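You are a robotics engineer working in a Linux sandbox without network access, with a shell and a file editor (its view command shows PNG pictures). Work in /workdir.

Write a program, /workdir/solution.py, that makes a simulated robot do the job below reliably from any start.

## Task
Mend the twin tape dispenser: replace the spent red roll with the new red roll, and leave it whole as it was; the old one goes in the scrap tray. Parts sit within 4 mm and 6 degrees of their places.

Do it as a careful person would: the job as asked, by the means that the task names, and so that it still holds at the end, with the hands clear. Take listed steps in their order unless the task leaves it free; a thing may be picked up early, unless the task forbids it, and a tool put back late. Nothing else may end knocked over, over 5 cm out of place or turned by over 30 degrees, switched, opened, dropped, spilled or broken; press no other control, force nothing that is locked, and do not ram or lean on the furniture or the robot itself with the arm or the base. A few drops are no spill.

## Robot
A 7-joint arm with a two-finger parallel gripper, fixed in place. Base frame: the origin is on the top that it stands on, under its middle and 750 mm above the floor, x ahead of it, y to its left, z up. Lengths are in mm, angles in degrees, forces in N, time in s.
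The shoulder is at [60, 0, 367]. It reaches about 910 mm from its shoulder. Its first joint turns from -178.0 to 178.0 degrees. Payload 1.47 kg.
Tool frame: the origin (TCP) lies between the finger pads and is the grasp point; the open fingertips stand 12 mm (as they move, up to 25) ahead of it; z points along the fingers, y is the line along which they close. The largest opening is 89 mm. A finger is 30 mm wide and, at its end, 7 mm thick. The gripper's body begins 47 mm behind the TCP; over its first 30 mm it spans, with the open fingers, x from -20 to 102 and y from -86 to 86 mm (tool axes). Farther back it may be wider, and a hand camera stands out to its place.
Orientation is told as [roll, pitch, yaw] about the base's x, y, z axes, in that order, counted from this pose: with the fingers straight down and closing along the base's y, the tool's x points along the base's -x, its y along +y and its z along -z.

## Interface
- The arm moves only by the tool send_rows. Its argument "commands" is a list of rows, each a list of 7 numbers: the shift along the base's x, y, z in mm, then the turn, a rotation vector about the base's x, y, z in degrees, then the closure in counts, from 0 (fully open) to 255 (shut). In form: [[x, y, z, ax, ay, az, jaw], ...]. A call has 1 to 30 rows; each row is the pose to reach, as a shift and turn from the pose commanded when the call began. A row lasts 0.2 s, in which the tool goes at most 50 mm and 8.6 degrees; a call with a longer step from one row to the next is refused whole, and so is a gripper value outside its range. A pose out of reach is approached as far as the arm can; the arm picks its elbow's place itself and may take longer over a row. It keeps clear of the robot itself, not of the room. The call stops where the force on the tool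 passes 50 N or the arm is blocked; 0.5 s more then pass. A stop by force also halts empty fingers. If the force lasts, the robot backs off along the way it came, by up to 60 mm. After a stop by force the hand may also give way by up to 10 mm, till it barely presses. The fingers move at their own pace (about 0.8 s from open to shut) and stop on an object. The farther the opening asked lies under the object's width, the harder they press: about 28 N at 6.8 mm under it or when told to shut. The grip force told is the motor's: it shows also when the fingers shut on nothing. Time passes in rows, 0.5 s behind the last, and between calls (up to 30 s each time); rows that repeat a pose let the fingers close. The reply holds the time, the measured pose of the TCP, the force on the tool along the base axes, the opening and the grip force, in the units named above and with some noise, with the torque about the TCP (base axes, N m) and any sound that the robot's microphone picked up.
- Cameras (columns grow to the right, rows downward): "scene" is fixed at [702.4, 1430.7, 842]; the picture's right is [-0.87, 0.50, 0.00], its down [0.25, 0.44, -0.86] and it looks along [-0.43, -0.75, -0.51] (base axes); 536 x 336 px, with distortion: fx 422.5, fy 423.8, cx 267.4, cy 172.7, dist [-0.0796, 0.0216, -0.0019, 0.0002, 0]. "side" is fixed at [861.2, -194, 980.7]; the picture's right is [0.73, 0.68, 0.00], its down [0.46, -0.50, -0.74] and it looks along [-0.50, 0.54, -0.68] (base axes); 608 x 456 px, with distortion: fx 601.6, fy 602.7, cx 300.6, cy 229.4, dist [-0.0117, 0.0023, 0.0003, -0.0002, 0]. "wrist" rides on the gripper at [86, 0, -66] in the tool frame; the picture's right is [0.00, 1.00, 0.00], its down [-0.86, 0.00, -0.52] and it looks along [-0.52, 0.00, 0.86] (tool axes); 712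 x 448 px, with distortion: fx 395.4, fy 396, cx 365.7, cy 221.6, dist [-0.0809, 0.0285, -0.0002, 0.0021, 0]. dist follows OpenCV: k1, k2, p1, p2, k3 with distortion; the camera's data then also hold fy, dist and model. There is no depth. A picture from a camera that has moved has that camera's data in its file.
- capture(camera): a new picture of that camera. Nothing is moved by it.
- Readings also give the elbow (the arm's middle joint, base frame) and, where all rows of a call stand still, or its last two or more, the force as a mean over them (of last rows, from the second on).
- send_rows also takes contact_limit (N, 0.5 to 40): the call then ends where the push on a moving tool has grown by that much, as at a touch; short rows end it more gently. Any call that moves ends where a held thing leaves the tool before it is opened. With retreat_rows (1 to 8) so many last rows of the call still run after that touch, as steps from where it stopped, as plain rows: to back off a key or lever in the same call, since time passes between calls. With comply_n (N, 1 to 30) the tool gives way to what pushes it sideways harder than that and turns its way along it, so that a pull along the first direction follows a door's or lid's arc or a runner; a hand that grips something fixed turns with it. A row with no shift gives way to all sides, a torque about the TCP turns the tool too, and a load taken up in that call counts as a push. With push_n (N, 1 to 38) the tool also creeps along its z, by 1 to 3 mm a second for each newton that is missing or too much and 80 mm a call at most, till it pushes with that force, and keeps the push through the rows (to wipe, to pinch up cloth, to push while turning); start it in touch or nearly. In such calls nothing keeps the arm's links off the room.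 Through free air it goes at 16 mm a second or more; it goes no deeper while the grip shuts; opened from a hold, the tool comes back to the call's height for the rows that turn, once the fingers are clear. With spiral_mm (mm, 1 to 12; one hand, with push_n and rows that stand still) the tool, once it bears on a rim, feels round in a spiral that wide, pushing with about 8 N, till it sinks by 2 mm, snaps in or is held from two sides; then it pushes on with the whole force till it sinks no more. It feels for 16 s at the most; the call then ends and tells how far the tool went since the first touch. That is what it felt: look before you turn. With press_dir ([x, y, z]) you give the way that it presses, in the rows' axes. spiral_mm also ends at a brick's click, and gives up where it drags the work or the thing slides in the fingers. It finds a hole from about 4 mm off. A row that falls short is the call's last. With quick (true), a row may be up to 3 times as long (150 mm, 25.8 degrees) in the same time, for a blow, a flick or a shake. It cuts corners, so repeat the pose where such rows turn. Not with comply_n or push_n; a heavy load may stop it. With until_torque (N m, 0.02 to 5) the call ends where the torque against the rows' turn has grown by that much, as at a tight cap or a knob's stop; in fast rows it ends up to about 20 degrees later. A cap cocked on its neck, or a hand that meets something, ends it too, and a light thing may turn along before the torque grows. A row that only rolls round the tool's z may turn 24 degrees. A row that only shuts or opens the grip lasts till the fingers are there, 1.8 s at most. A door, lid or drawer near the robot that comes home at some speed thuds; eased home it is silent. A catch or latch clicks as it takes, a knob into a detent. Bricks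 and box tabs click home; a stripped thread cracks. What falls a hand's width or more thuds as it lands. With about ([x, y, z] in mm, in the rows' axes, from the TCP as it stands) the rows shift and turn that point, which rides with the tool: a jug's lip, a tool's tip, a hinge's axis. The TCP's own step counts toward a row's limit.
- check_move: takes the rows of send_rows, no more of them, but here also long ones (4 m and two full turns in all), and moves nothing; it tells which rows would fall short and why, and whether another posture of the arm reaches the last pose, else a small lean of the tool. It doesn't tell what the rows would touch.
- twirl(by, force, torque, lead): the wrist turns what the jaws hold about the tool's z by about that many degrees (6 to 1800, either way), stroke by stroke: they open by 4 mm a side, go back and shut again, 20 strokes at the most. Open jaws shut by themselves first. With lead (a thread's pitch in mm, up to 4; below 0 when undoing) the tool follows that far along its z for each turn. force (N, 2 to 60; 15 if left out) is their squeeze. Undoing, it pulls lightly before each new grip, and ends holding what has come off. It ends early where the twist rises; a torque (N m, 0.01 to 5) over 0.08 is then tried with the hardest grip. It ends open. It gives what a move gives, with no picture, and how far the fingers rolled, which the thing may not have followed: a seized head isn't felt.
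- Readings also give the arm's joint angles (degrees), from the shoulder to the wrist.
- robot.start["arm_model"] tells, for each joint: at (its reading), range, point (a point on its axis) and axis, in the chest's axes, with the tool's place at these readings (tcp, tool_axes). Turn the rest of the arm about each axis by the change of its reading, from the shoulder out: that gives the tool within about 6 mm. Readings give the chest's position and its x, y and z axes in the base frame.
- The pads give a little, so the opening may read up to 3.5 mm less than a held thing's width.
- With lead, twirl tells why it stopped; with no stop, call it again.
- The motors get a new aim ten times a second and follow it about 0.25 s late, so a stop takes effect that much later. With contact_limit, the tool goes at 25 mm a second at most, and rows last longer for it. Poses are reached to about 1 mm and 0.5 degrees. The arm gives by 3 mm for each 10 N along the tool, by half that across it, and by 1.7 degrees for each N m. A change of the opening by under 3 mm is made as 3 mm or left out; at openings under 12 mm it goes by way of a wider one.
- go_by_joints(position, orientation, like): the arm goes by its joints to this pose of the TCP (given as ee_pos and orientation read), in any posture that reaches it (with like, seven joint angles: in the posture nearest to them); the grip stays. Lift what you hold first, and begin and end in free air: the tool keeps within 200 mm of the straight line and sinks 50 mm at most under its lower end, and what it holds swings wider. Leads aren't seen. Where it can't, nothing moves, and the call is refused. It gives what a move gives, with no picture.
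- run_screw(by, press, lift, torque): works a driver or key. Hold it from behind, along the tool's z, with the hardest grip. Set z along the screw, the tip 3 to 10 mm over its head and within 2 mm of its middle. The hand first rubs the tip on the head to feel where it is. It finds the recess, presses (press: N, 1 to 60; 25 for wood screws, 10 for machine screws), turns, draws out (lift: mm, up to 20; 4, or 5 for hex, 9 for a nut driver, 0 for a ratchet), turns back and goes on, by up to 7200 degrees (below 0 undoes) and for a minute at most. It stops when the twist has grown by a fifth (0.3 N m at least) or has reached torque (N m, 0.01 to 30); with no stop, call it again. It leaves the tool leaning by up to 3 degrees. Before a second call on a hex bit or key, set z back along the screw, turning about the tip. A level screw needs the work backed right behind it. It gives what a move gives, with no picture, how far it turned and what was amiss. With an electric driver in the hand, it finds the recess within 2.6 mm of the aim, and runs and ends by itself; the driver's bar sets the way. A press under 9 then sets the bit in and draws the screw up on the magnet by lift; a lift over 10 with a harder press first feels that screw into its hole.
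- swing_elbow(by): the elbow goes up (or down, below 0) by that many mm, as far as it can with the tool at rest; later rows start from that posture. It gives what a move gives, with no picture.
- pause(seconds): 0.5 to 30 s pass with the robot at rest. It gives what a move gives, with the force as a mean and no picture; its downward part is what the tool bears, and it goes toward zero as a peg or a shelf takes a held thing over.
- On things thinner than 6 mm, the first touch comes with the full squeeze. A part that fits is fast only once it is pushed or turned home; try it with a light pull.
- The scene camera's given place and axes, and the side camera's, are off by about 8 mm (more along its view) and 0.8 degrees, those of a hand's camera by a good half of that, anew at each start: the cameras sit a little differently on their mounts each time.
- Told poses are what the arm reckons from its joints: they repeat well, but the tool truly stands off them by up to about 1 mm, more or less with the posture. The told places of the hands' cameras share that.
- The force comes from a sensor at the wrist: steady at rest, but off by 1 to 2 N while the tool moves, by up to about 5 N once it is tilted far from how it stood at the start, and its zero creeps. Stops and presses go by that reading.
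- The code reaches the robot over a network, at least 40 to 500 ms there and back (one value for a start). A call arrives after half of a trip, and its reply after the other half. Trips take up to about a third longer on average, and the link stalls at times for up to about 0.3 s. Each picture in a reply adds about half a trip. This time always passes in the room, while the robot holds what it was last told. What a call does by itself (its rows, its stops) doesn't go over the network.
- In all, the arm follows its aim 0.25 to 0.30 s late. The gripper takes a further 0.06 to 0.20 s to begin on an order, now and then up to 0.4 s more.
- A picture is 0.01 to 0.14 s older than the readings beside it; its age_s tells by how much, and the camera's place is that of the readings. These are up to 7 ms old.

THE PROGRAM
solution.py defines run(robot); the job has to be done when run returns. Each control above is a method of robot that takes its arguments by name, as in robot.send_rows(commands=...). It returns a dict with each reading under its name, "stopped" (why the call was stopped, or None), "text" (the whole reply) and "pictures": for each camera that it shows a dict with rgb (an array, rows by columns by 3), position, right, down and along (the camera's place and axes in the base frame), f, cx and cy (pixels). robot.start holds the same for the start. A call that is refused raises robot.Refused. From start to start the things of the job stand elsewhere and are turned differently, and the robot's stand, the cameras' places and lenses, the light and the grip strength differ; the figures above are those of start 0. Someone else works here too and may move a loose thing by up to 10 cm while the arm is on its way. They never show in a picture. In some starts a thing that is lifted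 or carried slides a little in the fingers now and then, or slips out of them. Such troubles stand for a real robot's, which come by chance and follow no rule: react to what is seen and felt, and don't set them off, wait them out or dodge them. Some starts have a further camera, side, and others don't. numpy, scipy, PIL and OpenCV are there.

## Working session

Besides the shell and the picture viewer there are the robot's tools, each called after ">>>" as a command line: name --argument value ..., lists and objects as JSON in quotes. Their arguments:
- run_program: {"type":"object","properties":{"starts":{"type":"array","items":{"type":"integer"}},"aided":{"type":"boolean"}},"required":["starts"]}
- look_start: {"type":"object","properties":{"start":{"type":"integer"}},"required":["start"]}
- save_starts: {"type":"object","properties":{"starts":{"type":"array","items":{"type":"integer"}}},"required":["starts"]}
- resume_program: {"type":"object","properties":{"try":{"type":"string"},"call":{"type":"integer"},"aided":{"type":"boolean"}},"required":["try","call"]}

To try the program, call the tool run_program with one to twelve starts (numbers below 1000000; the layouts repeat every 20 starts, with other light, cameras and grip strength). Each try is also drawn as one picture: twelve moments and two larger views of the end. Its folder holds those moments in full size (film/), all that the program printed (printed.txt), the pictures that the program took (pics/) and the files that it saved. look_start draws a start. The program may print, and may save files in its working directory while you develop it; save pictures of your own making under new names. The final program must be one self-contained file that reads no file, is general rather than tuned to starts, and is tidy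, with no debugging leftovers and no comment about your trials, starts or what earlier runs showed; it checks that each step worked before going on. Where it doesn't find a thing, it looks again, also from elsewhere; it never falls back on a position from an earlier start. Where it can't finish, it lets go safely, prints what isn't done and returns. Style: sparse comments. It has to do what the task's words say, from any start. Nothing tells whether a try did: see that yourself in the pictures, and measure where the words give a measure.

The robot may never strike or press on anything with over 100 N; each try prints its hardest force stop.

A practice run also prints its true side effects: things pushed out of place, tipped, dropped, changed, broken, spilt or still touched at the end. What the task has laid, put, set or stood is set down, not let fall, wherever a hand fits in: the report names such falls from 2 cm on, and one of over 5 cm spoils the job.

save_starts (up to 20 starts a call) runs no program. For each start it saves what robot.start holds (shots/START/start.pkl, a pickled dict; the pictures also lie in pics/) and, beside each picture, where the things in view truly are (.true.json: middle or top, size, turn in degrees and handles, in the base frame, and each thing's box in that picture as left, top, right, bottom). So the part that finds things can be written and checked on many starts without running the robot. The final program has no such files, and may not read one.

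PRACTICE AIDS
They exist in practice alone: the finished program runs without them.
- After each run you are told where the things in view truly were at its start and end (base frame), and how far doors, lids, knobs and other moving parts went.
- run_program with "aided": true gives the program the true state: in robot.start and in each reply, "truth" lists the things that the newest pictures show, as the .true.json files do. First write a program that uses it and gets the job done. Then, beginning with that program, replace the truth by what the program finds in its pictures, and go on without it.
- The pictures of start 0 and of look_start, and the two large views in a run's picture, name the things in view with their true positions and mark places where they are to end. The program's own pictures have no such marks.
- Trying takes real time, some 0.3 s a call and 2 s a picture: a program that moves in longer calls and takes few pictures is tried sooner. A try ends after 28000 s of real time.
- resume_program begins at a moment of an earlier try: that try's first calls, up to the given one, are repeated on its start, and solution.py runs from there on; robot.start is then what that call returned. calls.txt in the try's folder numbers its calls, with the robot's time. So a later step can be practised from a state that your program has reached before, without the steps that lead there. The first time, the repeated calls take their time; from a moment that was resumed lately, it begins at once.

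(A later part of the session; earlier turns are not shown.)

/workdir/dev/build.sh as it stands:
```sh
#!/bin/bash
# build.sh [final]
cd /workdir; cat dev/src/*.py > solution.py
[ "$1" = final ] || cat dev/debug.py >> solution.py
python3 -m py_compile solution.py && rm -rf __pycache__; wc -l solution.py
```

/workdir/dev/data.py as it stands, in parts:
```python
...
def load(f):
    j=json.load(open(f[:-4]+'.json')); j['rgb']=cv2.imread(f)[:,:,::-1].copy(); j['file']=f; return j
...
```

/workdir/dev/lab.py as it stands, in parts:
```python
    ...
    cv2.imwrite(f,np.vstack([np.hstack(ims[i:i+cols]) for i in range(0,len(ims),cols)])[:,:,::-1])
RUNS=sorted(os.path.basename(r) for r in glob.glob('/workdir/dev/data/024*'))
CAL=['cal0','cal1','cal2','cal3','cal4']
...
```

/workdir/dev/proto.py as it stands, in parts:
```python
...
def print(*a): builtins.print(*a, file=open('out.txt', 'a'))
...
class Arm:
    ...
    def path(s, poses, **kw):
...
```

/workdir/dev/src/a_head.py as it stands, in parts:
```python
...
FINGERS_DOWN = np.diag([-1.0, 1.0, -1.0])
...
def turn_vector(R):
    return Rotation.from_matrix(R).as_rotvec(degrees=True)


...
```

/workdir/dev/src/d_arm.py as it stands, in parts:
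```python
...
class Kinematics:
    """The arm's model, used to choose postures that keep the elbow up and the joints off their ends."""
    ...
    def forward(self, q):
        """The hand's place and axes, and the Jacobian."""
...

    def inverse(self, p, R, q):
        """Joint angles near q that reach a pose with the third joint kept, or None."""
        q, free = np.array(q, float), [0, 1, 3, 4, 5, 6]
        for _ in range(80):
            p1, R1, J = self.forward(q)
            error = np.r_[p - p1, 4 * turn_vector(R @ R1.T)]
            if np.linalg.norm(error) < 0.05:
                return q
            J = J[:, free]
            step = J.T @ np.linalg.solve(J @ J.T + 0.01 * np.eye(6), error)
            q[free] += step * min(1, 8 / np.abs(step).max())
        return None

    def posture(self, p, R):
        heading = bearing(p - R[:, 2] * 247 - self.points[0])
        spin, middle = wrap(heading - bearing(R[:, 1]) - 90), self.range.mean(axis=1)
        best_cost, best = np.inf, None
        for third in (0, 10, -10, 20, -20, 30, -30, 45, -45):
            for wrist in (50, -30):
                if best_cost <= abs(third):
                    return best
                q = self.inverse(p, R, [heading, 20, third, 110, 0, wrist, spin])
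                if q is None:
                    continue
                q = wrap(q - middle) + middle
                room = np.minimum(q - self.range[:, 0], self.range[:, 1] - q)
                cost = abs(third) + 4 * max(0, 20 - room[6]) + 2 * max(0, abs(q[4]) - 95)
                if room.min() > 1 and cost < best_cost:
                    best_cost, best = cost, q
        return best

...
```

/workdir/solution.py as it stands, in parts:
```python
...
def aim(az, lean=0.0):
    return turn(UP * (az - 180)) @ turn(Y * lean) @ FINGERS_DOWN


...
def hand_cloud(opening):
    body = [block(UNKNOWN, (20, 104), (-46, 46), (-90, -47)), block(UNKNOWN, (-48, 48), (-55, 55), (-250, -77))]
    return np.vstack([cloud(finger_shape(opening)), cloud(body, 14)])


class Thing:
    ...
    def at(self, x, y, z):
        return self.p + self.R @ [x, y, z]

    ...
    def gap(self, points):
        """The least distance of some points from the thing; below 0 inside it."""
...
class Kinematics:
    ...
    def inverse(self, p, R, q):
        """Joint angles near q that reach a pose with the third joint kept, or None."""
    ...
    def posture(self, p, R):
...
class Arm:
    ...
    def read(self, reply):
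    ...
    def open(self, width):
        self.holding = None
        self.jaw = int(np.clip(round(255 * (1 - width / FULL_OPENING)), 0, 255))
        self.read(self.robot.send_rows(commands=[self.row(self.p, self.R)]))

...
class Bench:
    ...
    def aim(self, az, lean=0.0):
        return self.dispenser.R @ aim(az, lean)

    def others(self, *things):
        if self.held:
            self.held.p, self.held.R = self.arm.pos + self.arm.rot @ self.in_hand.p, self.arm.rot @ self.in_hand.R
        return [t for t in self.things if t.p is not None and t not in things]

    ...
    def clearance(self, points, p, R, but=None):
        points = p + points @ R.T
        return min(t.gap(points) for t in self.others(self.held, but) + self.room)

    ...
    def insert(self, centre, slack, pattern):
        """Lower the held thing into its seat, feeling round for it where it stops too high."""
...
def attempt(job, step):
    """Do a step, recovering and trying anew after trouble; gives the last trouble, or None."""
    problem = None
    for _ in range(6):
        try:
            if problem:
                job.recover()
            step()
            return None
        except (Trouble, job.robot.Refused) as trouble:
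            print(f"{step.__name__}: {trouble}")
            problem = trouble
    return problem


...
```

```bash
cd /workdir; cat dev/proto.py; cat dev/kin.py; cat runs/027_start106/out.txt; ls runs/027_start106 runs/027_start106/pics
```

```text
import json
import numpy as np
from scipy.spatial.transform import Rotation as Rot
import builtins
def print(*a): builtins.print(*a, file=open('out.txt', 'a'))
R0 = np.diag([-1.0, 1.0, -1.0]); UP = np.array([0, 0, 1.0])
def tool(roll=0, pitch=0, yaw=0): return Rot.from_euler('xyz', [roll, pitch, yaw], degrees=True).as_matrix() @ R0
def rotv(v): return Rot.from_rotvec(np.asarray(v, float), degrees=True).as_matrix()
def vec(R): return Rot.from_matrix(R).as_rotvec(degrees=True)
def aim(az, lean=0): return tool(0, lean, az - 180)
def wrap(a): return (a + 180) % 360 - 180
def tip(w): return np.interp(w, [0, 20, 40, 55, 70, 89], [25, 25.3, 24.2, 22.1, 18.5, 12])
def at(C, R, w, d, s=0): return np.array(C, float) - R[:, 2] * (tip(w) - d) + R[:, 0] * s
def azim(R): return np.degrees(np.arctan2(R[1, 1], R[0, 1])) + 90
class Kin:
    def __init__(s, start):
        m = start['arm_model']; C = np.array(start['chest axes']).T; o = np.array(start['chest position'])
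        s.q0 = np.array(m['at']); s.range = np.array(m['range'])
        s.point = np.array(m['point']) @ C.T + o; s.axis = np.array(m['axis']) @ C.T
        s.axis /= np.linalg.norm(s.axis, axis=1)[:, None]
        s.tcp = C @ m['tcp'] + o; s.axes = C @ np.array(m['tool_axes']).T
    def fk(s, q, jac=False):
        R, t, W, P = np.eye(3), np.zeros(3), [], []
        for a, c, T in zip(s.axis, s.point, rotv(s.axis * (q - s.q0)[:, None])):
            W.append(R @ a); P.append(R @ c + t)
            R, t = R @ T, t + R @ (c - T @ c)
        p = R @ s.tcp + t
        if not jac: return p, R @ s.axes
        W = np.array(W)
        return p, R @ s.axes, np.vstack([np.radians(np.cross(W, p - np.array(P)).T), W.T * 4]), np.array(P)
    def ik(s, p, R, q=None, j3=0, j6=50):
        if q is None:
            w = p - R[:, 2] * 247; rad = np.degrees(np.arctan2(w[1], w[0] - 60))
            q = np.array([rad, 20, 0, 110, 0, j6, wrap(rad - np.degrees(np.arctan2(R[1, 1], R[0, 1])) - 90)])
        q = np.array(q, float); q[2] = j3; free = [0, 1, 3, 4, 5, 6]
        for k in range(200):
            p1, R1, J, _ = s.fk(q, True); e = np.r_[p - p1, 4 * vec(R @ R1.T)]
            if np.linalg.norm(e) < 0.05: return q
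            J = J[:, free]; d = J.T @ np.linalg.solve(J @ J.T + np.eye(6) * 0.01, e)
            q[free] += d * min(1, 8 / np.abs(d).max())
        return None
class Fail(Exception): pass
class Arm:
    def __init__(s, robot):
        s.robot = robot; s.take(robot.start); s.jaw = 0; s.p = s.pos.copy(); s.R = s.rot.copy(); s.last = None; s.errs = []; s.log = []; s.known = {}; s.kin = Kin(robot.start)
    def take(s, r):
        s.r = r; s.pos = np.array(r['ee_pos'], float); s.rot = tool(*r['orientation'])
        s.force = np.array(r['ft_force'], float); s.width = r['grip_width']
        ex = [l[:150] for l in r['text'].split('\n') if l.startswith(('heard', 'out of', 'stopped')) and 'changed by as much' not in l]
        if ex: print('      ', r['time_s'], ex, s.force)
        return r
    def path(s, poses, **kw):
        for i in range(0, len(poses), 15 if not kw else 30):
            part = poses[i:i + (15 if not kw else 30)]
            r = s.take(s.robot.send_rows(commands=[[*map(float, p - s.p), *map(float, vec(R @ s.R.T)), int(s.jaw)] for p, R in part], **kw))
            if r['stopped'] or 'out of reach' in r['text']:
                d = part[-1][0] - s.p
                if kw and r['stopped'] and 'changed by as much' in r['stopped']: s.p = s.p + d * ((s.pos - s.p) @ d) / (d @ d)
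                else: s.p = s.pos.copy(); s.R = s.rot.copy(); raise Fail(r['stopped'] or 'reach')
                return False
            s.p, s.R = part[-1]
        return True
    def move(s, p=None, R=None, step=40, **kw):
        p = s.p if p is None else np.array(p, float); R = s.R if R is None else R
        rad = np.degrees(np.arctan2(p[1], p[0] - 60))
        turn = wrap(azim(R) - rad) - wrap(azim(s.R) - rad)
        rest = vec(s.R.T @ rotv([0, 0, -turn]) @ R)
        n = max(1, int(np.ceil(max(np.linalg.norm(p - s.p) / step, np.hypot(turn, np.linalg.norm(rest)) / 7.5))))
        return s.path([(s.p + (p - s.p) * k / n, rotv([0, 0, turn * k / n]) @ s.R @ rotv(rest * k / n)) for k in range(1, n + 1)], **kw)
    def posture(s, p, R):
        best = None
        for j3 in (0, 10, -10, 20, -20, 30, -30, 45, -45):
            for j6 in (50, -30):
                q = s.kin.ik(p, R, j3=j3, j6=j6)
                if q is None: continue
                q = wrap(q - [0, 0, 0, 90, 0, 0, 0]) + [0, 0, 0, 90, 0, 0, 0]
                room = np.minimum(q - s.kin.range[:, 0], s.kin.range[:, 1] - q)
                cost = abs(j3) + 4 * max(0, 20 - room[6]) + 2 * max(0, abs(q[4]) - 95) + 1000 * (room.min() < 1)
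                if best is None or cost < best[0]: best = cost, q
                if best[0] <= abs(j3): return best[1]
        if best is None: raise Fail('no posture')
        return best[1]
    def legs(s, q0, q1, depth=0):
        P = np.array([s.kin.fk(q0 + (q1 - q0) * t)[0] for t in np.linspace(0, 1, 11)]); off = P - np.linspace(P[0], P[-1], 11)
        if depth > 2 or (np.abs(q1 - q0).max() < 140 and min(P[0, 2], P[-1, 2]) - P[:, 2].min() < 10 and off[:, 2].min() > -25 and np.linalg.norm(off, axis=1).max() < 50): return [q1]
        q = (q0 + q1) / 2; q = s.kin.ik((P[0] + P[-1]) / 2, s.kin.fk(q)[1], q, q[2])
        if q is None: return [q1]
        return s.legs(q0, q, depth + 1) + s.legs(q, q1, depth + 1)
    def go(s, p, R=None):
        p = np.array(p, float); R = s.R if R is None else R
        L = s.legs(np.array(s.r['joint angles']), s.posture(p, R))
        for q in L:
            p1, R1 = (p, R) if q is L[-1] else s.kin.fk(q)
            try: r = s.take(s.robot.go_by_joints(position=list(map(float, p1)), orientation=list(map(float, Rot.from_matrix(R1 @ R0).as_euler('xyz', degrees=True))), like=list(map(float, q))))
            except s.robot.Refused as e: raise Fail('refused %s %s %s' % (e, s.r['joint angles'], q.round()))
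            if len(L) > 1 or np.abs(q - r['joint angles']).max() > 12: print('      go', q.round(), np.round(r['joint angles']))
            if r['stopped']: raise Fail(r['stopped'])
            s.p, s.R = p1, R1
    def exact(s, p, R=None):
        p = np.array(p, float); s.move(p, R); e0 = p - s.pos
        s.errs.append(e0)
    def by(s, d, **kw): return s.move(s.p + d, **kw)
    def touch(s, p, step=3, f=3.5): return not s.by(np.array(p) - s.pos, step=step, contact_limit=f)
    def grip(s, mm):
        s.jaw = int(np.clip(round(255 * (1 - mm / 88.9)), 0, 255))
        s.take(s.robot.send_rows(commands=[[0, 0, 0, 0, 0, 0, s.jaw]]))
    def close(s, w):
        s.grip(0); s.last = None; print('      closed', s.width, s.r['grasp_force'], s.force)
        if abs(s.width - w) > 2.5: raise Fail('grip %s' % s.width)
    def see(s, tag, cam='wrist'):
        r = s.robot.capture(camera=cam); s.learn(r)
        s.log.append(dict(tag=tag, cam=cam, pos=s.r['ee_pos'], ori=s.r['orientation'], width=s.r['grip_width'], t=s.r['time_s'], truth=r['truth'], at=list(map(float, r['pictures'][cam]['position']))))
        json.dump(s.log, open('log.json', 'w'))
    def learn(s, r):
        for t in r['truth']:
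            if 'centre' not in t or 'size' not in t: continue
            n = t['name']; c = np.array(t['centre'])
            if n in ('ribbed spool', 'spool clip'):
                g = s.known.get('green roll')
                if g is None or np.linalg.norm(c[:2] - g['centre'][:2]) < 8 and c[2] < 78: continue
            o = s.known.get(n)
            if o and n not in ('ribbed spool', 'spool clip', 'dust hood', 'red roll', 'spent red roll') and np.linalg.norm(c - o['centre']) > 3.5: builtins.print('   MOVED', n, o['centre'], t['centre'], t['yaw'])
            s.known[n] = t
    def c(s, n): return np.array(s.known[n]['centre'])
    def hand(s, tag, n):
        s.see(tag); t = s.known[n]; h = (s.c(n) - s.pos) @ s.rot
        if s.last is not None and np.linalg.norm(h - s.last) > 3: builtins.print('SLIP', tag, s.last.round(1), h.round(1), t['tilt'], s.width)
        s.last = h; print('  ', tag, s.r['time_s'], 'in hand', h.round(1), 'yaw', t['yaw'], 'tilt', t['tilt'], 'w', s.width, 'j', s.r['joint angles'])
    def show(s, tag, n):
        s.see(tag); t = s.known[n]; print('  ', tag, s.r['time_s'], n, t['centre'], t['yaw'], t['tilt']); return s.c(n)
    def press(s):
        for k in range(14):
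            if 'snap' in s.r['text'] or 'click' in s.r['text']: return True
            if s.force[2] > 40: break
            f = s.force.copy()
            try: s.by(np.r_[s.force[:2] * 0.12, -1.6], step=0.41)
            except Fail:
                if 'snap' not in s.r['text']: raise
            print('      press', s.pos, s.force)
        print('   NO CLICK', s.force, s.pos); raise Fail('press')
    def pull(s):
        for k in range(10):
            f = s.force[2]; s.by([0, 0, 1.7])
            if 'pop' in s.r['text']: print('      pop after', f); return
        raise Fail('pull')
def run(robot):
    a = Arm(robot); a.learn(robot.start); a.learn(robot.start)
    try: job(a)
    except Fail as e:
        print('FAILED', e); builtins.print('FAILED', e, a.log[-1]['tag']); a.see('fail'); a.robot.pause(seconds=2); a.see('fail2'); a.see('fail3', 'scene')
        for n in ('ribbed spool', 'spool clip', 'dust hood', 'red roll', 'spent red roll'):
            if n in a.known: print(n, a.known[n]['centre'], a.known[n]['tilt'])
def job(a):
    a.move([a.p[0], a.p[1], 350])
    a.see('scene0', 'scene')
    if 'green roll' not in a.known or 'spent red roll' not in a.known: a.see('side0', 'side')
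    g, o = a.c('green roll'), a.c('spent red roll')
    yaw = round(np.degrees(np.arctan2(*(g - o)[1::-1])))
    F = rotv([0, 0, yaw]); O = (g + o) / 2 - F @ [0, 20, 54]
    W = lambda x, y, z: O + F @ [x, y, z]
    A = lambda az, lean=0: aim(yaw + az, lean)
    def lane():
        return a.c('green roll') - F @ [62, 0, 0]
    a.go(W(20, -20, 300), A(-90)); a.see('over0')
    a.go(W(-30, 40, 280), A(0)); a.see('over1')
    a.go(W(130, 60, 280), A(0)); a.see('over2')
    a.go(W(0, -96, 160), A(90)); a.see('cal0')
    a.go(W(0, -70, 130), A(60, 25)); a.see('cal1')
    a.go(W(0, -40, 150), A(0)); a.see('cal2')
    a.go(W(0, -10, 150), A(-90, -20)); a.see('cal3')
    a.go(W(0, 0, 160), A(-90)); a.see('cal4')
    print('HOOD'); a.grip(30); c = a.c('dust hood')
    a.exact(c + UP * 70, A(-90)); c = a.show('hood near', 'dust hood'); a.touch(c + UP * 45.5); a.close(10); a.hand('hood grip', 'dust hood'); a.pull()
    a.by(UP * 75); a.hand('hood up', 'dust hood'); a.go(W(275, 70, 190), A(0)); a.move(W(275, 70, 92)); a.hand('hood low', 'dust hood')
    a.touch(W(275, 70, 70), 2); a.grip(30); a.by(UP * 60); a.show('hood parked', 'dust hood'); a.by(UP * 20)
    print('CLIP'); a.go(W(-31, 20, 160), A(0)); a.grip(34); c = a.show('clip top', 'spool clip'); R = A(0, -30); G = F @ [19.6, 0, 30.4]
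    a.go(c + G + UP * 45, R); a.see('clip far'); a.exact(c + G + UP * 22); c = a.show('clip near', 'spool clip'); a.touch(c + G); a.close(18); a.hand('clip grip', 'spool clip'); a.pull()
    a.by(UP * 55); a.hand('clip up', 'spool clip'); G2 = F @ [-30.4, 0, 19.6]; p = W(300, -60, 24.5) + G2
    a.go(p + UP * 90, A(0, 60)); a.move(p + UP * 14); a.hand('clip low', 'spool clip')
    a.touch(p - UP * 6, 2); a.grip(34); a.by(UP * 25 - a.R[:, 2] * 20); a.show('clip parked', 'spool clip'); a.by(UP * 70)
    print('OLD'); a.go(W(-31, 20, 140), A(0)); a.grip(45); c = a.show('old far', 'spent red roll')
    a.exact(c + UP * 48); c = a.show('old near', 'spent red roll'); a.touch(at(c, a.R, 37, 4)); a.close(37); a.hand('old grip', 'spent red roll')
    a.by(UP * 20, step=8); a.by(UP * 55); a.hand('old up', 'spent red roll'); t = a.c('scrap tray')
    T = lambda x, y, z: np.array([*a.c('scrap tray')[:2], 0]) + F @ [x, y, z]
    a.go(T(0, -20, 150), A(90)); a.see('tray'); a.move(T(0, -20, 63)); a.hand('old low', 'spent red roll')
    a.touch(T(0, -20, 45), 2); a.grip(47); a.by(UP * 55); a.show('old stands', 'spent red roll')
    a.go(T(0, -20, 125), A(-90)); c = a.show('old stands2', 'spent red roll')
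    R = A(-90, -38); a.grip(50); a.go(at(c, R, 37, 5, 3) - R[:, 2] * 25 + UP * 50, R); a.exact(at(c, R, 37, 5, 3) - R[:, 2] * 25 + UP * 15, R); c = a.show('p1 near', 'spent red roll')
    a.touch(at(c, R, 37, 5, 3)); a.close(37); a.by(UP * 85); a.hand('p1 up', 'spent red roll')
    R = A(65, 52); p = at(T(0, 38, 38), R, 37, 5, 3); a.go(p + UP * 85, R); a.move(p + UP * 8); a.hand('p2 low', 'spent red roll')
    a.touch(p - UP * 10, 2)
    for k in range(12):
        if 'pop' in a.r['text'] or a.pos[2] < p[2] - 5: break
        print('      push', a.force); a.by(-UP * 1.7)
    a.touch(p - UP * 9, 2); a.hand('p2 popped', 'spent red roll'); a.grip(47); a.by(-R[:, 2] * 40 + UP * 5, step=12); a.show('spool stands', 'ribbed spool'); a.by(UP * 90)
    print('NEW'); c = a.c('red roll'); l = F.T @ (c - O)
    a.go(np.r_[c[:2], 165], A(0)); ok = []
    for lean in (0, 15, -15, 30):
        line = ''
        for az in range(-180, 180, 30):
            R = A(az, lean); p = at(c, R, 54, 6)
            t = a.robot.check_move(commands=[[0, 0, 0, *map(float, vec(R @ a.R.T)), 43], [*map(float, p - a.p), *map(float, vec(R @ a.R.T)), 43]])['text']
            good = 'every row is in reach' in t
            line += ' %d:%s' % (az, 'ok' if good else 'X')
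            if not good and lean == 0: print(az, t[:330])
            if good and lean == 0: ok.append(az)
        print(lean, line)
    az = 0 if l[1] < 70 or l[0] > -20 else -90
    if l[0] > -135 and l[1] < 70: az = -80
    az = min(ok, key=lambda x: abs(wrap(x - az)))
    a.go(np.r_[c[:2], 165], A(az)); a.grip(74); c = a.show('new far', 'red roll')
    for k in range(3):
        a.exact(c + UP * 50); c0 = c; c = a.show('new near', 'red roll')
        if np.linalg.norm(c - c0) < 3: break
        builtins.print('   NUDGED', c0, c)
    a.touch(at(c, a.R, 54, 6)); a.close(54); a.by(UP * 115); a.hand('new up', 'red roll')
    s = lane() + F @ [-4, 3, 19.5]; a.go(at(s, A(0), 54, 6) + UP * 55, A(0)); a.exact(at(s, A(0), 54, 6) + UP * 12); a.hand('new low', 'red roll')
    a.touch(at(s, A(0), 54, 6) - UP * 8, 2); a.grip(66); a.by(UP * 50); s = a.show('new lies', 'red roll')
    print('SPOOL'); c = a.c('ribbed spool'); a.go(np.r_[c[:2], 140], A(0)); a.grip(44); c = a.show('spool far', 'ribbed spool')
    a.exact(c + UP * 55); c = a.show('spool near', 'ribbed spool'); a.touch(c + UP * 35.5); a.close(30); a.by(UP * 25, step=6); a.by(UP * 60); a.hand('spool up', 'ribbed spool')
    a.go(np.r_[s[:2], 160]); a.hand('spool over', 'ribbed spool'); off = a.c('ribbed spool') - a.pos; s = a.c('red roll')
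    a.exact(s + UP * 38 - off); a.hand('spool low', 'ribbed spool'); a.touch(s - off, 2); a.hand('spool in', 'ribbed spool')
    a.grip(42); a.by(UP * 24); a.grip(9); c = a.show('spool sits', 'ribbed spool'); a.exact(c + UP * 50); a.touch(c + UP * 30, 2); a.press()
    a.by(UP * 50); a.grip(63); c = a.show('clicked', 'red roll')
    print('TURN'); R = A(55, 57); p = at(c, R, 54, 6, 10)
    a.go(p - R[:, 2] * 45 + UP * 45, R); a.exact(p - R[:, 2] * 25 + UP * 16); c = a.show('p2 near', 'red roll'); p = at(c, R, 54, 6, 10)
    if a.touch(p): raise Fail('hit')
    a.close(54); a.by(UP * 70); a.hand('p2 up', 'red roll')
    R = A(-90, -33); p = at(T(0, -25, 41), R, 54, 6, 10)
    a.go(p + UP * 95, R); a.move(p + UP * 10); a.hand('p1 low', 'red roll'); a.touch(p - UP * 8, 2)
    a.grip(64); a.by(-R[:, 2] * 30 + UP * 30, step=12); c = a.show('new stands', 'red roll')
    a.go(c + UP * 95, A(0)); a.grip(33); c = a.show('new stands2', 'red roll'); a.exact(c + UP * 62); c = a.show('face near', 'red roll')
    a.touch(c + UP * 42.3); a.close(19); a.by(UP * 90); a.hand('face up', 'red roll')
    s = lane(); a.go(s + UP * 120, A(-90)); a.hand('face over', 'red roll'); off = a.c('red roll') - a.pos; s = lane()
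    a.exact(s + UP * 40 - off); a.hand('face low', 'red roll'); a.touch(s - off - UP * 3, 2); a.hand('face in', 'red roll'); a.grip(29); a.by(UP * 50); a.show('seated', 'red roll')
    print('CLIP'); c = a.c('spool clip'); a.go(c + G2 + UP * 100, A(0, 60)); a.grip(34); c = a.show('clip2 far', 'spool clip')
    a.exact(c + G2 + UP * 18 - a.R[:, 2] * 15); c = a.show('clip2 near', 'spool clip'); a.touch(c + G2); a.close(18); a.by(UP * 110); a.hand('clip2 up', 'spool clip')
    s = lane() + UP * 20; a.go(s + G + UP * 55, A(0, -30)); a.hand('clip2 over', 'spool clip'); off = a.c('spool clip') - a.pos; s = lane() + UP * 20
    a.exact(s + UP * 14 - off); a.hand('clip2 low', 'spool clip'); a.touch(s - off - UP * 3, 2); a.hand('clip2 touch', 'spool clip'); a.press(); a.hand('clip2 in', 'spool clip')
    a.move(np.r_[a.p[:2], a.pos[2]]); a.grip(34); a.by(UP * 55); a.show('clip on', 'spool clip')
    print('HOOD'); c = a.c('dust hood'); a.go(c + UP * 125, A(0)); a.grip(30); c = a.show('hood2 far', 'dust hood')
    a.exact(c + UP * 70); c = a.show('hood2 near', 'dust hood'); a.touch(c + UP * 45.5); a.close(10); a.by(UP * 115); a.hand('hood2 up', 'dust hood')
    s = lane() + F @ [31, 1, 23]; a.go(s + UP * 118, A(-90)); a.hand('hood2 over', 'dust hood'); off = a.c('dust hood') - a.pos; s = lane() + F @ [31, 1, 23]
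    a.exact(s + UP * 35 - off); a.hand('hood2 low', 'dust hood'); a.touch(s - off - UP * 3, 2); a.press(); a.hand('hood2 in', 'dust hood')
    a.move(np.r_[a.p[:2], a.pos[2]]); a.grip(30); a.by(UP * 55); a.show('hood on', 'dust hood'); builtins.print('DONE'); print('DONE', np.abs(a.errs).mean(0).round(1), np.abs(a.errs).max(0).round(1))
import numpy as np
from scipy.spatial.transform import Rotation as Rot
from scipy.optimize import least_squares
R0 = np.diag([-1.0, 1.0, -1.0]); UP = np.array([0, 0, 1.0])
def tool(roll=0, pitch=0, yaw=0): return Rot.from_euler('xyz', [roll, pitch, yaw], degrees=True).as_matrix() @ R0
def rotv(v): return Rot.from_rotvec(np.asarray(v, float), degrees=True).as_matrix()
def vec(R): return Rot.from_matrix(R).as_rotvec(degrees=True)
def aim(az, lean=0): return tool(0, lean, az - 180)
def wrap(a): return (a + 180) % 360 - 180
class Kin:
    def __init__(s, start):
        m = start['arm_model']; C = np.array(start['chest axes']).T; o = np.array(start['chest position'])
        s.q0 = np.array(m['at']); s.range = np.array(m['range'])
        s.point = np.array(m['point']) @ C.T + o; s.axis = np.array(m['axis']) @ C.T
        s.axis /= np.linalg.norm(s.axis, axis=1)[:, None]
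        s.tcp = C @ m['tcp'] + o; s.axes = C @ np.array(m['tool_axes']).T
    def fk(s, q, jac=False):
        R, t, W, P = np.eye(3), np.zeros(3), [], []
        for a, c, T in zip(s.axis, s.point, rotv(s.axis * (q - s.q0)[:, None])):
            W.append(R @ a); P.append(R @ c + t)
            R, t = R @ T, t + R @ (c - T @ c)
        p = R @ s.tcp + t
        if not jac: return p, R @ s.axes
        W = np.array(W)
        return p, R @ s.axes, np.vstack([np.radians(np.cross(W, p - np.array(P)).T), W.T * 4]), np.array(P)
    def ik(s, p, R, q=None, j3=0):
        if q is None:
            w = p - R[:, 2] * 247; rad = np.degrees(np.arctan2(w[1], w[0] - 60))
            q = np.array([rad, 20, 0, 110, 0, 50, wrap(rad - np.degrees(np.arctan2(R[1, 1], R[0, 1])) - 90)])
        q = np.array(q, float); q[2] = j3; free = [0, 1, 3, 4, 5, 6]
        for k in range(200):
            p1, R1, J, _ = s.fk(q, True); e = np.r_[p - p1, 4 * vec(R @ R1.T)]
            if np.linalg.norm(e) < 0.05: return q
            J = J[:, free]; d = J.T @ np.linalg.solve(J @ J.T + np.eye(6) * 0.01, e)
            q[free] += d * min(1, 8 / np.abs(d).max())
        return None
SURVEY_BENCH 0 0.0
!! TROUBLE 4 0.8 there is no free way for the hand ['survey_bench', 'find_dispenser', 'view_from', 'travel']
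!! TROUBLE 8 2.6 there is no free way for the hand ['survey_bench', 'find_dispenser', 'view_from', 'travel']
!! TROUBLE 12 4.4 there is no free way for the hand ['survey_bench', 'find_dispenser', 'view_from', 'travel']
!! TROUBLE 16 6.2 there is no free way for the hand ['survey_bench', 'find_dispenser', 'view_from', 'travel']
!! TROUBLE 20 7.9 there is no free way for the hand ['survey_bench', 'find_dispenser', 'view_from', 'travel']
!! TROUBLE 24 9.7 there is no free way for the hand ['survey_bench', 'find_dispenser', 'view_from', 'travel']
RECOVER 24 9.7
cpu 2.45878345
runs/027_start106:
calls.txt
film
film.png
out.txt
pics
printed.txt
rec.pkl
solution.py

runs/027_start106/pics:
000_scene.json
000_scene.png
000_side.json
000_side.png
000_wrist.json
000_wrist.png
002_scene.json
002_scene.png
003_wrist.json
003_wrist.png
004_side.json
004_side.png
006_scene.json
006_scene.png
007_wrist.json
007_wrist.png
008_side.json
008_side.png
010_scene.json
010_scene.png
011_wrist.json
011_wrist.png
012_side.json
012_side.png
014_scene.json
014_scene.png
015_wrist.json
015_wrist.png
016_side.json
016_side.png
018_scene.json
018_scene.png
019_wrist.json
019_wrist.png
020_side.json
020_side.png
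022_scene.json
022_scene.png
023_wrist.json
023_wrist.png
024_side.json
024_side.png
```

```bash
cd /workdir; cat > dev/replay.py <<'E'
"""replay: R = play('027_start106', upto=None, src=None) -> globals dict of the program; stops at call `upto` or where calls diverge."""
import pickle, zlib, glob, os, sys, numpy as np, io, contextlib
from PIL import Image
class Stop(BaseException): pass
class Refused(Exception): pass
def folder(run):
    for base in ('dev/data', 'runs'):
        g = sorted(glob.glob('/workdir/%s/%s*' % (base, run)))
        if g: return g[0]
def stream(run):
    f = open(folder(run) + '/rec.pkl', 'rb'); S = []
    while True:
        try: S.append(pickle.load(f))
        except EOFError: return S
def pics(run):
    D = {}
    for p in sorted(glob.glob(folder(run) + '/pics/*.png')):
        D[zlib.crc32(np.ascontiguousarray(np.array(Image.open(p).convert('RGB'))).tobytes())] = p
    return D
class Robot:
    Refused = Refused
    def __init__(s, run, upto=None, strict=True):
        s.S, s.D, s.i, s.upto, s.strict = stream(run), pics(run), 0, upto, strict
        s.start = s.fill(s.S[0][2])
    def fill(s, d):
        d = dict(d); d['pictures'] = {c: {**p, 'rgb': np.array(Image.open(s.D[p['crc']]).convert('RGB')), 'file': s.D[p['crc']]} for c, p in d['pictures'].items()}
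        return d
    def __getattr__(s, name):
        def call(**kw):
            s.i += 1
            if s.i >= len(s.S) or s.upto is not None and s.i > s.upto: raise Stop('end %d' % s.i)
            n, k, d = s.S[s.i]
            if n != name: raise Stop('diverged at %d: %s vs recorded %s' % (s.i, name, n))
            if isinstance(d, str): raise Refused(d)
            return s.fill(d)
        return call
def play(run, upto=None, src=None, verbose=False, patch=None):
    G = {'REPLAY': True, 'VERBOSE': verbose, '__name__': 'sol'}
    src = src or folder(run) + '/solution.py'
    exec(compile(open(src).read(), src, 'exec'), G)
    if patch: patch(G)
    try:
        with contextlib.redirect_stdout(sys.stdout if verbose else io.StringIO()): G['run'](Robot(run, upto))
    except Stop as e:
        G['STOP'] = e; print('stop:', e)
        tb = e.__traceback__; G['FRAMES'] = F = {}
        while tb: F[tb.tb_frame.f_code.co_name] = tb.tb_frame.f_locals; tb = tb.tb_next
    return G
def calls(run, a, b):
    for i, (n, k, d) in enumerate(stream(run)):
        if a <= i <= b:
            if isinstance(d, str): print(i, n, 'REFUSED', d[:200]); continue
            c = k.get('commands'); arg = '%d rows -> %s %s' % (len(c), np.round(c[-1], 1), {x: y for x, y in k.items() if x != 'commands'}) if c else {x: (np.round(y).tolist() if isinstance(y, list) else y) for x, y in k.items()}
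            print(i, n, arg, '|', d.get('time_s'), d.get('ee_pos'), d.get('ft_force'), d.get('grip_width'), (d.get('stopped') or '')[:60], [l[:200] for l in d['text'].split('\n') if l.startswith(('heard', 'out of'))] or '')
if __name__ == '__main__':
    np.set_printoptions(precision=1, suppress=True, linewidth=200)
    calls(sys.argv[1], int(sys.argv[2]), int(sys.argv[3]))
E
cat > /tmp/t.py <<'E'
import sys; sys.path.insert(0,'dev')
from replay import *
G = play('027', 4); J = G['JOB']; globals().update({k:v for k,v in G.items() if not k.startswith('__')})
print(J.dispenser.p, J.yaw)
a=J.arm; k=a.kinematics; p=J.dispenser.at(20,-10,300); R=J.aim(-90)
pts=hand_cloud(a.width)
print(a.p, J.clearance(pts,a.p,a.R), J.clearance(pts,p,R))
print(k.inverse(a.p,a.R,a.joints), a.joints, k.posture(p,R))
for t in J.others()+J.room: print(t.name, t.gap(a.p+pts@a.R.T), t.gap(p+pts@R.T))
E
python3 /tmp/t.py
```

```text
stop: end 5
[420. -40.   0.] -3.0000000000000315
[453.8 -90.8 358. ] 219.83663557319682 176.56767883096902
None [-100.3  -50.5   64.6  122.5   44.3   86.5  129.6] [ -7.7 -14.9   0.  137.1  -0.   57.8  85.3]
dispenser 282.5082180054264 224.43962134348925
hood 233.9910326120934 176.56767883096902
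clip 255.58699438038457 196.2978414964802
spent roll 276.38503686172083 215.4510253342103
green roll 264.92801721010807 208.17037897312412
green clip 254.3931906908549 196.47748618143825
stand 219.83663557319682 224.32752309948887
```

```bash
cd /workdir; cat >> /tmp/t.py <<'E'
print(k.forward(a.joints)[:2], a.rot, k.zero)
import pickle
for s in range(20):
    st = pickle.load(open('shots/%d/start.pkl'%s,'rb')); K=Kinematics(st); q=np.array(st['joint angles'])
    R=Rotation.from_euler("xyz", st["orientation"], degrees=True).as_matrix() @ FINGERS_DOWN
    p,R1,J=K.forward(q)
    print(s,q, st['ee_pos'], st['orientation'], (p-st['ee_pos']).round(1), turn_vector(R@R1.T).round(1), K.inverse(np.array(st['ee_pos']),R,q) is not None, np.linalg.svd(J[:,[0,1,3,4,5,6]])[1][-1].round(2))
E
python3 /tmp/t.py | tail -28
```

```text
green roll 264.92801721010807 208.17037897312412
green clip 254.3931906908549 196.47748618143825
stand 219.83663557319682 224.32752309948887
(array([453.9, -90.7, 357.9]), array([[-1.,  0., -0.],
       [ 0.,  1.,  0.],
       [ 0.,  0., -1.]])) [[-1.  0.  0.]
 [ 0.  1.  0.]
 [-0.  0. -1.]] [-100.3  -50.5   64.5  122.5   44.3   86.5  129.6]
0 [  36.    -3.     5.6  117.6    0.4   65.3 -138.6] [401.3, 304.0, 343.5] [0.1, 0.0, 0.0] [-0.2  0.6 -0.1] [-0.  0. -0.] True 1.84
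1 [ 88.7  10.1  31.5 111.8  -6.   59.6 -57.2] [-181.4, 445.7, 294.6] [0.0, 0.1, 0.0] [-0.5 -0.1  0.1] [-0.1 -0.  -0.1] True 1.55
2 [  46.7  -14.2    5.7  124.9    1.5   69.3 -128.3] [302.7, 321.7, 368.3] [0.0, 0.0, 0.0] [-0.2  0.1 -0.5] [ 0. -0.  0.] True 1.96
3 [-67.6  -3.1   1.7 124.1   0.1  58.9 114. ] [242.2, -407.4, 305.3] [0.0, 0.0, 0.0] [ 0.3 -0.   0.4] [ 0.1  0.  -0.1] True 1.91
4 [  56.   -13.8    6.3  126.8    1.6   66.9 -118.4] [243.3, 358.6, 353.5] [-0.1, 0.0, -0.1] [0.6 0.1 0.8] [-0.1  0.   0. ] True 1.96
5 [ 91.   -8.2   5.9 131.8   1.   56.4 -83.7] [8.3, 411.3, 292.7] [0.0, 0.0, 0.1] [ 0.4 -0.1 -0.3] [0.  0.  0.1] True 1.94
6 [-55.5 -17.1   4.9 133.7   1.4  63.3 128.3] [303.8, -293.0, 330.8] [-0.1, 0.1, 0.2] [ 0.1 -0.1  0.6] [ 0.1 -0.  -0. ] True 2.01
7 [  68.1  -35.1  -37.6  138.8  -21.7   71.7 -137. ] [368.8, 131.7, 344.3] [0.0, 0.0, 0.0] [-0.5 -0.2 -0.3] [ 0.1 -0.1 -0.1] True 1.47
8 [  97.   -30.2  -85.8  118.6  -32.9   67.5 -154.3] [524.5, 6.4, 305.2] [-0.1, -0.1, 0.0] [-0.   0.  -0.1] [-0.1 -0.  -0. ] True 0.29
9 [106.6  14.9   6.4  95.3  -1.8  69.8 -66.6] [-148.1, 509.2, 344.6] [0.0, 0.0, 0.1] [0.1 0.4 0.6] [-0.1  0.   0.1] True 1.53
10 [   6.3    6.4   22.5  120.3   -3.    53.8 -149.6] [483.6, 227.0, 266.4] [0.0, 0.0, 0.1] [-0.2  0.5 -0.1] [-0.  0.  0.] True 1.69
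11 [  41.4  -19.7    7.7  135.9    2.8   63.8 -132.5] [297.5, 282.1, 331.3] [-0.1, 0.0, 0.0] [-0.1 -0.4 -0.4] [ 0.1 -0.   0.1] True 1.99
12 [ 79.7  -5.8   5.9 124.6   0.7  61.1 -94.7] [91.6, 435.3, 319.6] [0.0, 0.0, 0.0] [-0.   0.2  0.3] [-0.1 -0.   0. ] True 1.91
13 [ 92.4 -15.1   3.7 126.6   1.   68.4 -84.4] [14.8, 395.1, 362.7] [0.0, 0.0, 0.1] [0.4 0.2 0.5] [-0.1  0.   0.1] True 1.99
14 [  61.7  -20.5    6.6  140.3    2.7   60.1 -113.4] [189.0, 334.5, 309.1] [0.0, 0.0, 0.0] [0.4 0.2 0.3] [-0. -0.  0.] True 1.96
15 [ 91.7   5.9   6.5 117.1  -0.9  57.1 -81.4] [-8.4, 482.6, 284.7] [-0.1, -0.1, 0.1] [0.7 0.2 0.2] [-0.1 -0.   0. ] True 1.8
16 [  59.   -24.5    6.5  140.9    3.    63.5 -116.5] [198.9, 314.7, 324.9] [0.0, 0.0, 0.0] [-0.3  0.1  0. ] [ 0.   0.  -0.1] True 1.98
17 [  37.2    2.6    6.1  109.1   -0.3   68.3 -136.6] [416.2, 334.7, 356.0] [0.0, 0.0, 0.0] [-0.1 -0.3  0.2] [-0.  0. -0.] True 1.74
18 [   9.1    4.9   16.5  119.4   -1.7   55.9 -153.4] [493.4, 205.3, 280.3] [0.0, 0.0, 0.0] [ 0.3 -1.  -0.4] [0.  0.  0.1] True 1.75
19 [  37.7    4.     7.3  112.5   -0.6   63.5 -134.9] [407.6, 344.9, 325.3] [0.0, 0.0, 0.1] [-0.   0.4  0.3] [-0.   0.  -0.1] True 1.76
```

```bash
cd /workdir; python3 - <<'E'
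import re
f='dev/src/d_arm.py'; s=open(f).read()
s=s.replace('''    def inverse(self, p, R, q):
        """Joint angles near q that reach a pose with the third joint kept, or None."""
        q, free = np.array(q, float), [0, 1, 3, 4, 5, 6]
''','''    def inverse(self, p, R, q, kept=None):
        """Joint angles near q that reach a pose, with one joint kept if wished, or None."""
        q, free = np.array(q, float), [i for i in range(7) if i != kept]
''')
s=s.replace("[heading, 20, third, 110, 0, wrist, spin])","[heading, 20, third, 110, 0, wrist, spin], kept=2)")
open(f,'w').write(s)
E
dev/build.sh
```

```text
1409 solution.py
```

>>> run_program --starts '[106]' --aided true

```text
start 106: the program ran to its end; ended at 471 s after 325 calls; force stops 0; side effects: none; picture: runs/028_start106/film.png
truly, at the start (base frame, mm): ribbed spool middle [441.0, -30.0, 54.0], turned -26.0 degrees; ribbed spool middle [379.0, -30.0, 54.0], turned -23.0 degrees; green roll middle [441.0, -30.0, 54.0], turned -26.0 degrees; spool clip middle [441.0, -30.0, 74.0], turned 0.0 degrees; red roll middle [295.0, -97.0, 20.0], turned 78.0 degrees; spool clip middle [379.0, -30.0, 74.0], turned 0.0 degrees; dust hood middle [410.0, -29.0, 77.0], turned 0.0 degrees; spent red roll middle [379.0, -30.0, 54.0], turned -23.0 degrees; scrap tray top [572.0, -40.0, 14.0], turned 0.0 degrees; twin tape dispenser middle [410.0, -50.0, 37.0], turned 0.0 degrees; tape work board middle [430.0, -30.0, 5.0], turned 0.0 degrees; scrap tray middle [572.0, -40.0, 24.0], turned 0.0 degrees
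truly, at the end (base frame, mm): ribbed spool middle [441.0, -30.0, 54.0], turned 89.0 degrees; ribbed spool middle [375.0, -28.0, 74.0], turned 65.0 degrees; green roll middle [441.0, -30.0, 54.0], turned 89.0 degrees; spool clip middle [441.0, -29.0, 74.0], turned 0.0 degrees; red roll middle [375.0, -28.0, 74.0], turned 75.0 degrees; spool clip middle [710.0, -110.0, 25.0], turned 0.0 degrees; dust hood middle [685.0, 12.0, 35.0], turned 90.0 degrees; spent red roll middle [573.0, -3.0, 24.0], turned 58.0 degrees; scrap tray top [572.0, -40.0, 14.0], turned 0.0 degrees; twin tape dispenser middle [410.0, -50.0, 37.0], turned 0.0 degrees; tape work board middle [430.0, -30.0, 5.0], turned 0.0 degrees; scrap tray middle [572.0, -40.0, 24.0], turned 0.0 degrees; tape dispenser middle [224.0, 134.0, 22.0], turned 1.0 degrees; tape spool middle [224.0, 148.0, 33.0], turned 28.0 degrees; nearly used-up tape roll middle [221.0, 148.0, 33.0], turned 16.0 degrees; full tape roll middle [393.0, 217.0, 6.0], turned 0.0 degrees
truly, parts that move: top pedestal drawer slides from 0 (shut) to 405 (open) mm: 0 at the start, 0 to 0 on the way, 0 at the end; cable hatch flap turns from 0 (shut) to 100 (open) degrees: 37 at the start, 37 to 37 on the way, 37 at the end
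free_spool: the spent roll has moved
seat_roll: it found no way there; nothing moved
seat_roll: it found no way there; nothing moved
seat_roll: it found no way there; nothing moved
seat_roll: it found no way there; nothing moved
seat_roll: it found no way there; nothing moved
seat_roll: it found no way there; nothing moved
Stopped, since it found no way there; nothing moved. Not done: seat the new roll; put the clip back; leave the spent roll in the tray; put the hood back; bring the hand clear.
```

```bash
cd /workdir; cat runs/028_start106/out.txt | cut -c1-220
```

```text
SURVEY_BENCH 0 0.0
   18 20.6 calibrate [ 2.7 -2.  -8.6  0.  -0.2  0. ] dispenser at [0. 0. 0.] rise 90 err [-0.2 -0.5  0. ] tilt 0 [0.91]
   20 23.1 measure_tray tray at [162.1   9.1   0. ] rise 90 err [-0.1 -2.   0. ] tilt 0 [0.97]
   22 25.6 spot True new roll at [-115.5  -48.5   27. ] rise 82 err [-0.8 -1.6  7. ] tilt 0 [0.91, 0.97, 1.0, 1.0]
   26 29.2 spot True new roll at [-114.7  -47.2   19.6] rise 90 err [-0.1 -0.4 -0.4] tilt 0 [1.0, 1.0, 0.95, 0.96]
PARK_HOOD 26 29.2
   28 32.0 check_dispenser True rise 90 err [-0.2 -0.5 -0. ] tilt 0 [1.0]
   29 32.0 choose az -90 lean 0 then None
   32 35.6 check_dispenser True rise 90 err [-0.3 -0.8  0. ] tilt 0 [1.0]
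   35 41.5 take [-0.1  0.  18. ] hood at [ -0.   21.  104.3] rise 90 err [-0.2 -0.8  0. ] tilt 0 w 10.0 [1.0]
       37 43.2 ['heard: pop'] [-0.7, 0.1, -0.5]
   40 47.7 check_hold [-0.1  0.  17.9] hood at [275.1  63.   97. ] rise 90 err [-0.9 -1.9 -0.3] tilt 0 [0.36, 0.36, 0.36]
   42 53.7 feel True short [ 1.   0.  11.9] f [-0.2 -0.2  0.2]
PARK_CLIP 44 56.4
   46 58.9 check_dispenser True rise 90 err [-0.5 -0.3  0. ] tilt 0 [1.0]
   47 58.9 choose az -180 lean -30 then None
   51 65.5 check_dispenser True rise 90 err [ 1.1 -0.8  0. ] tilt 0 [0.74]
   54 70.9 take [-2.  -0.  36.9] clip at [-31.  20.  74.] rise 90 err [ 2.1 -0.9  0. ] tilt 0 w 18.0 [0.74]
       56 72.6 ['heard: pop'] [-0.3, -0.1, 0.1]
   64 86.0 check_hold [-0.4 -0.  34.8] clip at [297.5 -61.1  62. ] rise 0 err [-0.3 -1.5  1. ] tilt 90 [1.0, 0.74, 0.93]
   66 91.9 feel True short [-0.  -0.3 14. ] f [ 0.1 -0.3  1.2]
FREE_SPOOL 68 94.4
   71 98.2 check_dispenser True rise 90 err [-0.6 -0.2  0. ] tilt 0 [1.0]
   72 98.2 choose az 0 lean 0 then [180   0]
   76 104.0 check_dispenser True rise 90 err [-0.5 -0.8  0. ] tilt 0 [0.81]
   78 108.6 feel True short [ 0.6 -0.6  1.5] f [-0.1 -0.2  0.1]
   80 110.7 take [-0.3  0.  22.8] spent roll at [-31.  20.  54.] rise 0 err [ 0.4 -1.   0. ] tilt 90 w 36.8 [0.81]
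   85 119.2 check_hold [ 0.   0.  22.2] spent roll at [162.2 -14.8  68.1] rise -0 err [-0.2 -1.7  1.1] tilt 90 [1.0, 0.81, 0.86]
   87 125.1 feel True short [ 0.4 -0.4 13.1] f [-0.4 -0.5  0.7]
   94 134.3 spot False spent roll at [162.7 -15.5  33.3] rise -0 err [-2.7 -1.3  1.3] tilt 90 [0.0, 0.0, 0.21, 0.17]
   96 140.0 spot True spent roll at [164.5 -14.4  32.6] rise -3 err [-0.9 -0.2  0.6] tilt 90 [0.21, 0.17, 0.89, 0.88]
   100 144.3 spot True spent roll at [164.2 -15.3  32.6] rise -1 err [-1.2 -1.1  0.6] tilt 90 [0.62, 0.81, 0.63, 0.78]
   101 144.3 choose az -91 lean -38 then None
!! TROUBLE 104 150.0 the spent roll has moved ['free_spool', 'take']
   109 155.1 spot False spent roll at [164.2 -15.3  32.6] rise -1 err [-1.2 -1.1  0.6] tilt 90 [0.0, 0.0, 0.16, 0.12]
   111 160.9 spot True spent roll at [164.5 -14.   32.8] rise -3 err [-0.9  0.1  0.8] tilt 90 [0.16, 0.12, 0.9, 0.87]
   115 165.2 spot True spent roll at [164.1 -15.2  32.6] rise -1 err [-1.3 -1.1  0.6] tilt 90 [0.6, 0.79, 0.6, 0.77]
   116 165.2 choose az -91 lean -38 then None
   122 176.5 take [-4.8 -0.  20. ] spent roll at [164.8 -14.1  32.9] rise -0 err [-0.6  0.   0.9] tilt 90 w 36.8 [0.8]
   128 185.3 check_hold [-3.4  0.  17.4] spent roll at [162.7  45.4  76.2] rise 90 err [-0.  -1.5  2.2] tilt 180 [0.68, 0.71, 0.43]
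       130 191.5 ['heard: pop'] [-0.3, -0.3, -0.1]
   130 191.5 feel True short [ 0.1  0.1 13.1] f [-0.3 -0.3 -0.1]
   135 199.4 press False [567.  -14.5  48.5]
   136 201.5 feel True short [ 0.5 -0.2  8.8] f [ 0.  -0.6  0.3]
FIT_SPOOL 138 204.2
   143 210.6 spot True new roll at [-115.6  -46.2   19.7] rise 89 err [-0.8 -0.7 -0.3] tilt 0 [0.71, 0.43, 0.94, 0.95]
   144 210.6 choose az 3 lean 0 then [90.   0.5]
   150 220.9 take [-0.3 -0.  16.8] new roll at [-115.3  -46.    19.8] rise 89 err [-0.5 -0.6 -0.2] tilt 0 w 53.6 [0.93]
   154 224.6 check_hold [ 0.6 -0.  16.3] new roll at [-34.1  23.  109.3] rise 89 err [ 0.3 -1.1  1.3] tilt 1 [0.95, 0.93, 0.99]
   156 230.4 feel True short [ 0.6 -0.2 12.7] f [ 0.  -0.2  0.2]
   162 236.1 spot True new roll at [-35.8  22.9  73.6] rise 90 err [-0.4 -1.2 -0.4] tilt 0 [0.93, 0.99, 0.99, 0.99]
   166 239.8 spot True spool at [164.1  45.2  38.1] rise 86 err [ 0.4 -1.7  0.1] tilt 174 [0.99, 0.99, 0.99, 0.94]
   167 239.8 choose az -6 lean -3 then [90.  -0.5]
   173 249.1 take [ 2.2 -0.5 34.3] spool at [163.6  45.1  38.1] rise 86 err [-0.1 -1.8  0.1] tilt 174 w 29.6 [0.9]
   177 253.6 check_hold [ 2.2 -0.5 34.6] spool at [-36.   22.9 128.5] rise 87 err [-0.6 -1.2  0.5] tilt 177 [0.71, 0.7, 0.68]
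   179 261.4 feel True short [ 0.6 -0.4  5. ] f [-0.7 -0.3  1.5]
   185 266.4 spot True new roll at [-34.4  22.6  73.7] rise 89 err [-0.  -0.4 -0.3] tilt 0 [0.68, 0.99, 0.96, 0.96]
   188 272.9 feel True short [ 0.1 -0.1  8.3] f [ 0.  -0.3  0.6]
       193 280.6 ['heard: snap'] [-3.3, 0.1, 15.6]
   194 281.5 press True [372.9 -27.9 114.2]
SEAT_ROLL 195 282.3
   199 285.0 spot True new roll at [-34.5  22.6  74.7] rise 90 err [-0.1 -0.5  0.7] tilt 0 [0.99, 0.96, 0.96, 0.98]
   200 285.0 choose az 47 lean 57 then [  0.  -33.2]
   209 299.9 take [-9.8 -0.  16.3] new roll at [-35.9  21.3  74.6] rise 89 err [-1.5 -1.7  0.6] tilt 0 w 53.6 [0.95]
!! TROUBLE 214 306.3 it found no way there; nothing moved ['seat_roll', 'bring_to_stand', 'stand_in_tray', 'lower_onto', 'travel', 'swing', 'call', 'call', '_answer']
   220 318.6 feel True short [-0.3 -0.  25. ] f [-0.2 -0.7  0.5]
   229 328.1 spot True new roll at [-35.3  22.5  74.6] rise 90 err [ 0.1 -0.5  0.6] tilt 0 [0.96, 0.98, 0.95, 0.97]
   230 328.1 choose az 44 lean 57 then [  0.  -33.2]
   239 342.2 take [-10.7   0.   16.9] new roll at [-36.1  21.2  74.5] rise 89 err [-0.7 -1.9  0.5] tilt 0 w 54.0 [0.92]
!! TROUBLE 243 347.2 it found no way there; nothing moved ['seat_roll', 'bring_to_stand', 'stand_in_tray', 'lower_onto', 'travel', 'swing', 'call', 'call', '_answer']
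   246 355.7 feel True short [ 0.1 -0.5 25. ] f [-0.3 -0.3  0.5]
   255 365.4 spot True new roll at [-34.6  22.3  74.6] rise 90 err [-0.2 -0.8  0.6] tilt 0 [0.95, 0.97, 0.92, 0.98]
   256 365.4 choose az 44 lean 57 then [  0.  -33.2]
   265 379.7 take [-10.    0.   16.4] new roll at [-35.9  20.9  74.5] rise 89 err [-1.5 -2.2  0.5] tilt 0 w 54.0 [0.93]
!! TROUBLE 269 384.6 it found no way there; nothing moved ['seat_roll', 'bring_to_stand', 'stand_in_tray', 'lower_onto', 'travel', 'swing', 'call', 'call', '_answer']
   272 393.3 feel True short [ 0.2  0.1 25. ] f [-0.2 -0.5  0.4]
   281 403.1 spot True new roll at [-34.   22.4  75. ] rise 90 err [ 0.4 -0.6  1. ] tilt 0 [0.92, 0.98, 0.93, 0.97]
   282 403.1 choose az 40 lean 57 then [  0.  -33.2]
   291 417.5 take [-10.1  -0.   17.5] new roll at [-35.7  21.6  74.9] rise 89 err [-1.3 -1.5  0.9] tilt 0 w 54.0 [0.96]
!! TROUBLE 295 422.7 it found no way there; nothing moved ['seat_roll', 'bring_to_stand', 'stand_in_tray', 'lower_onto', 'travel', 'swing', 'call', 'call', '_answer']
   298 431.5 feel True short [ 0.2 -0.1 24.9] f [-0.3 -0.7  0.7]
   306 440.4 spot True new roll at [-34.1  22.7  74.7] rise 89 err [ 0.3 -0.3  0.7] tilt 0 [0.93, 0.97, 0.96, 0.96]
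   307 440.4 choose az 43 lean 57 then [  0.  -33.4]
   316 454.8 take [-9.8 -0.  16.7] new roll at [-35.2  21.5  74.6] rise 89 err [-0.8 -1.5  0.6] tilt 0 w 54.0 [0.91]
!! TROUBLE 320 459.8 it found no way there; nothing moved ['seat_roll', 'bring_to_stand', 'stand_in_tray', 'lower_onto', 'travel', 'swing', 'call', 'call', '_answer']
RECOVER 320 459.8
   323 468.5 feel True short [ 0.1 -0.1 25.1] f [-0.5 -0.5  0.6]
cpu 33.979727114
```

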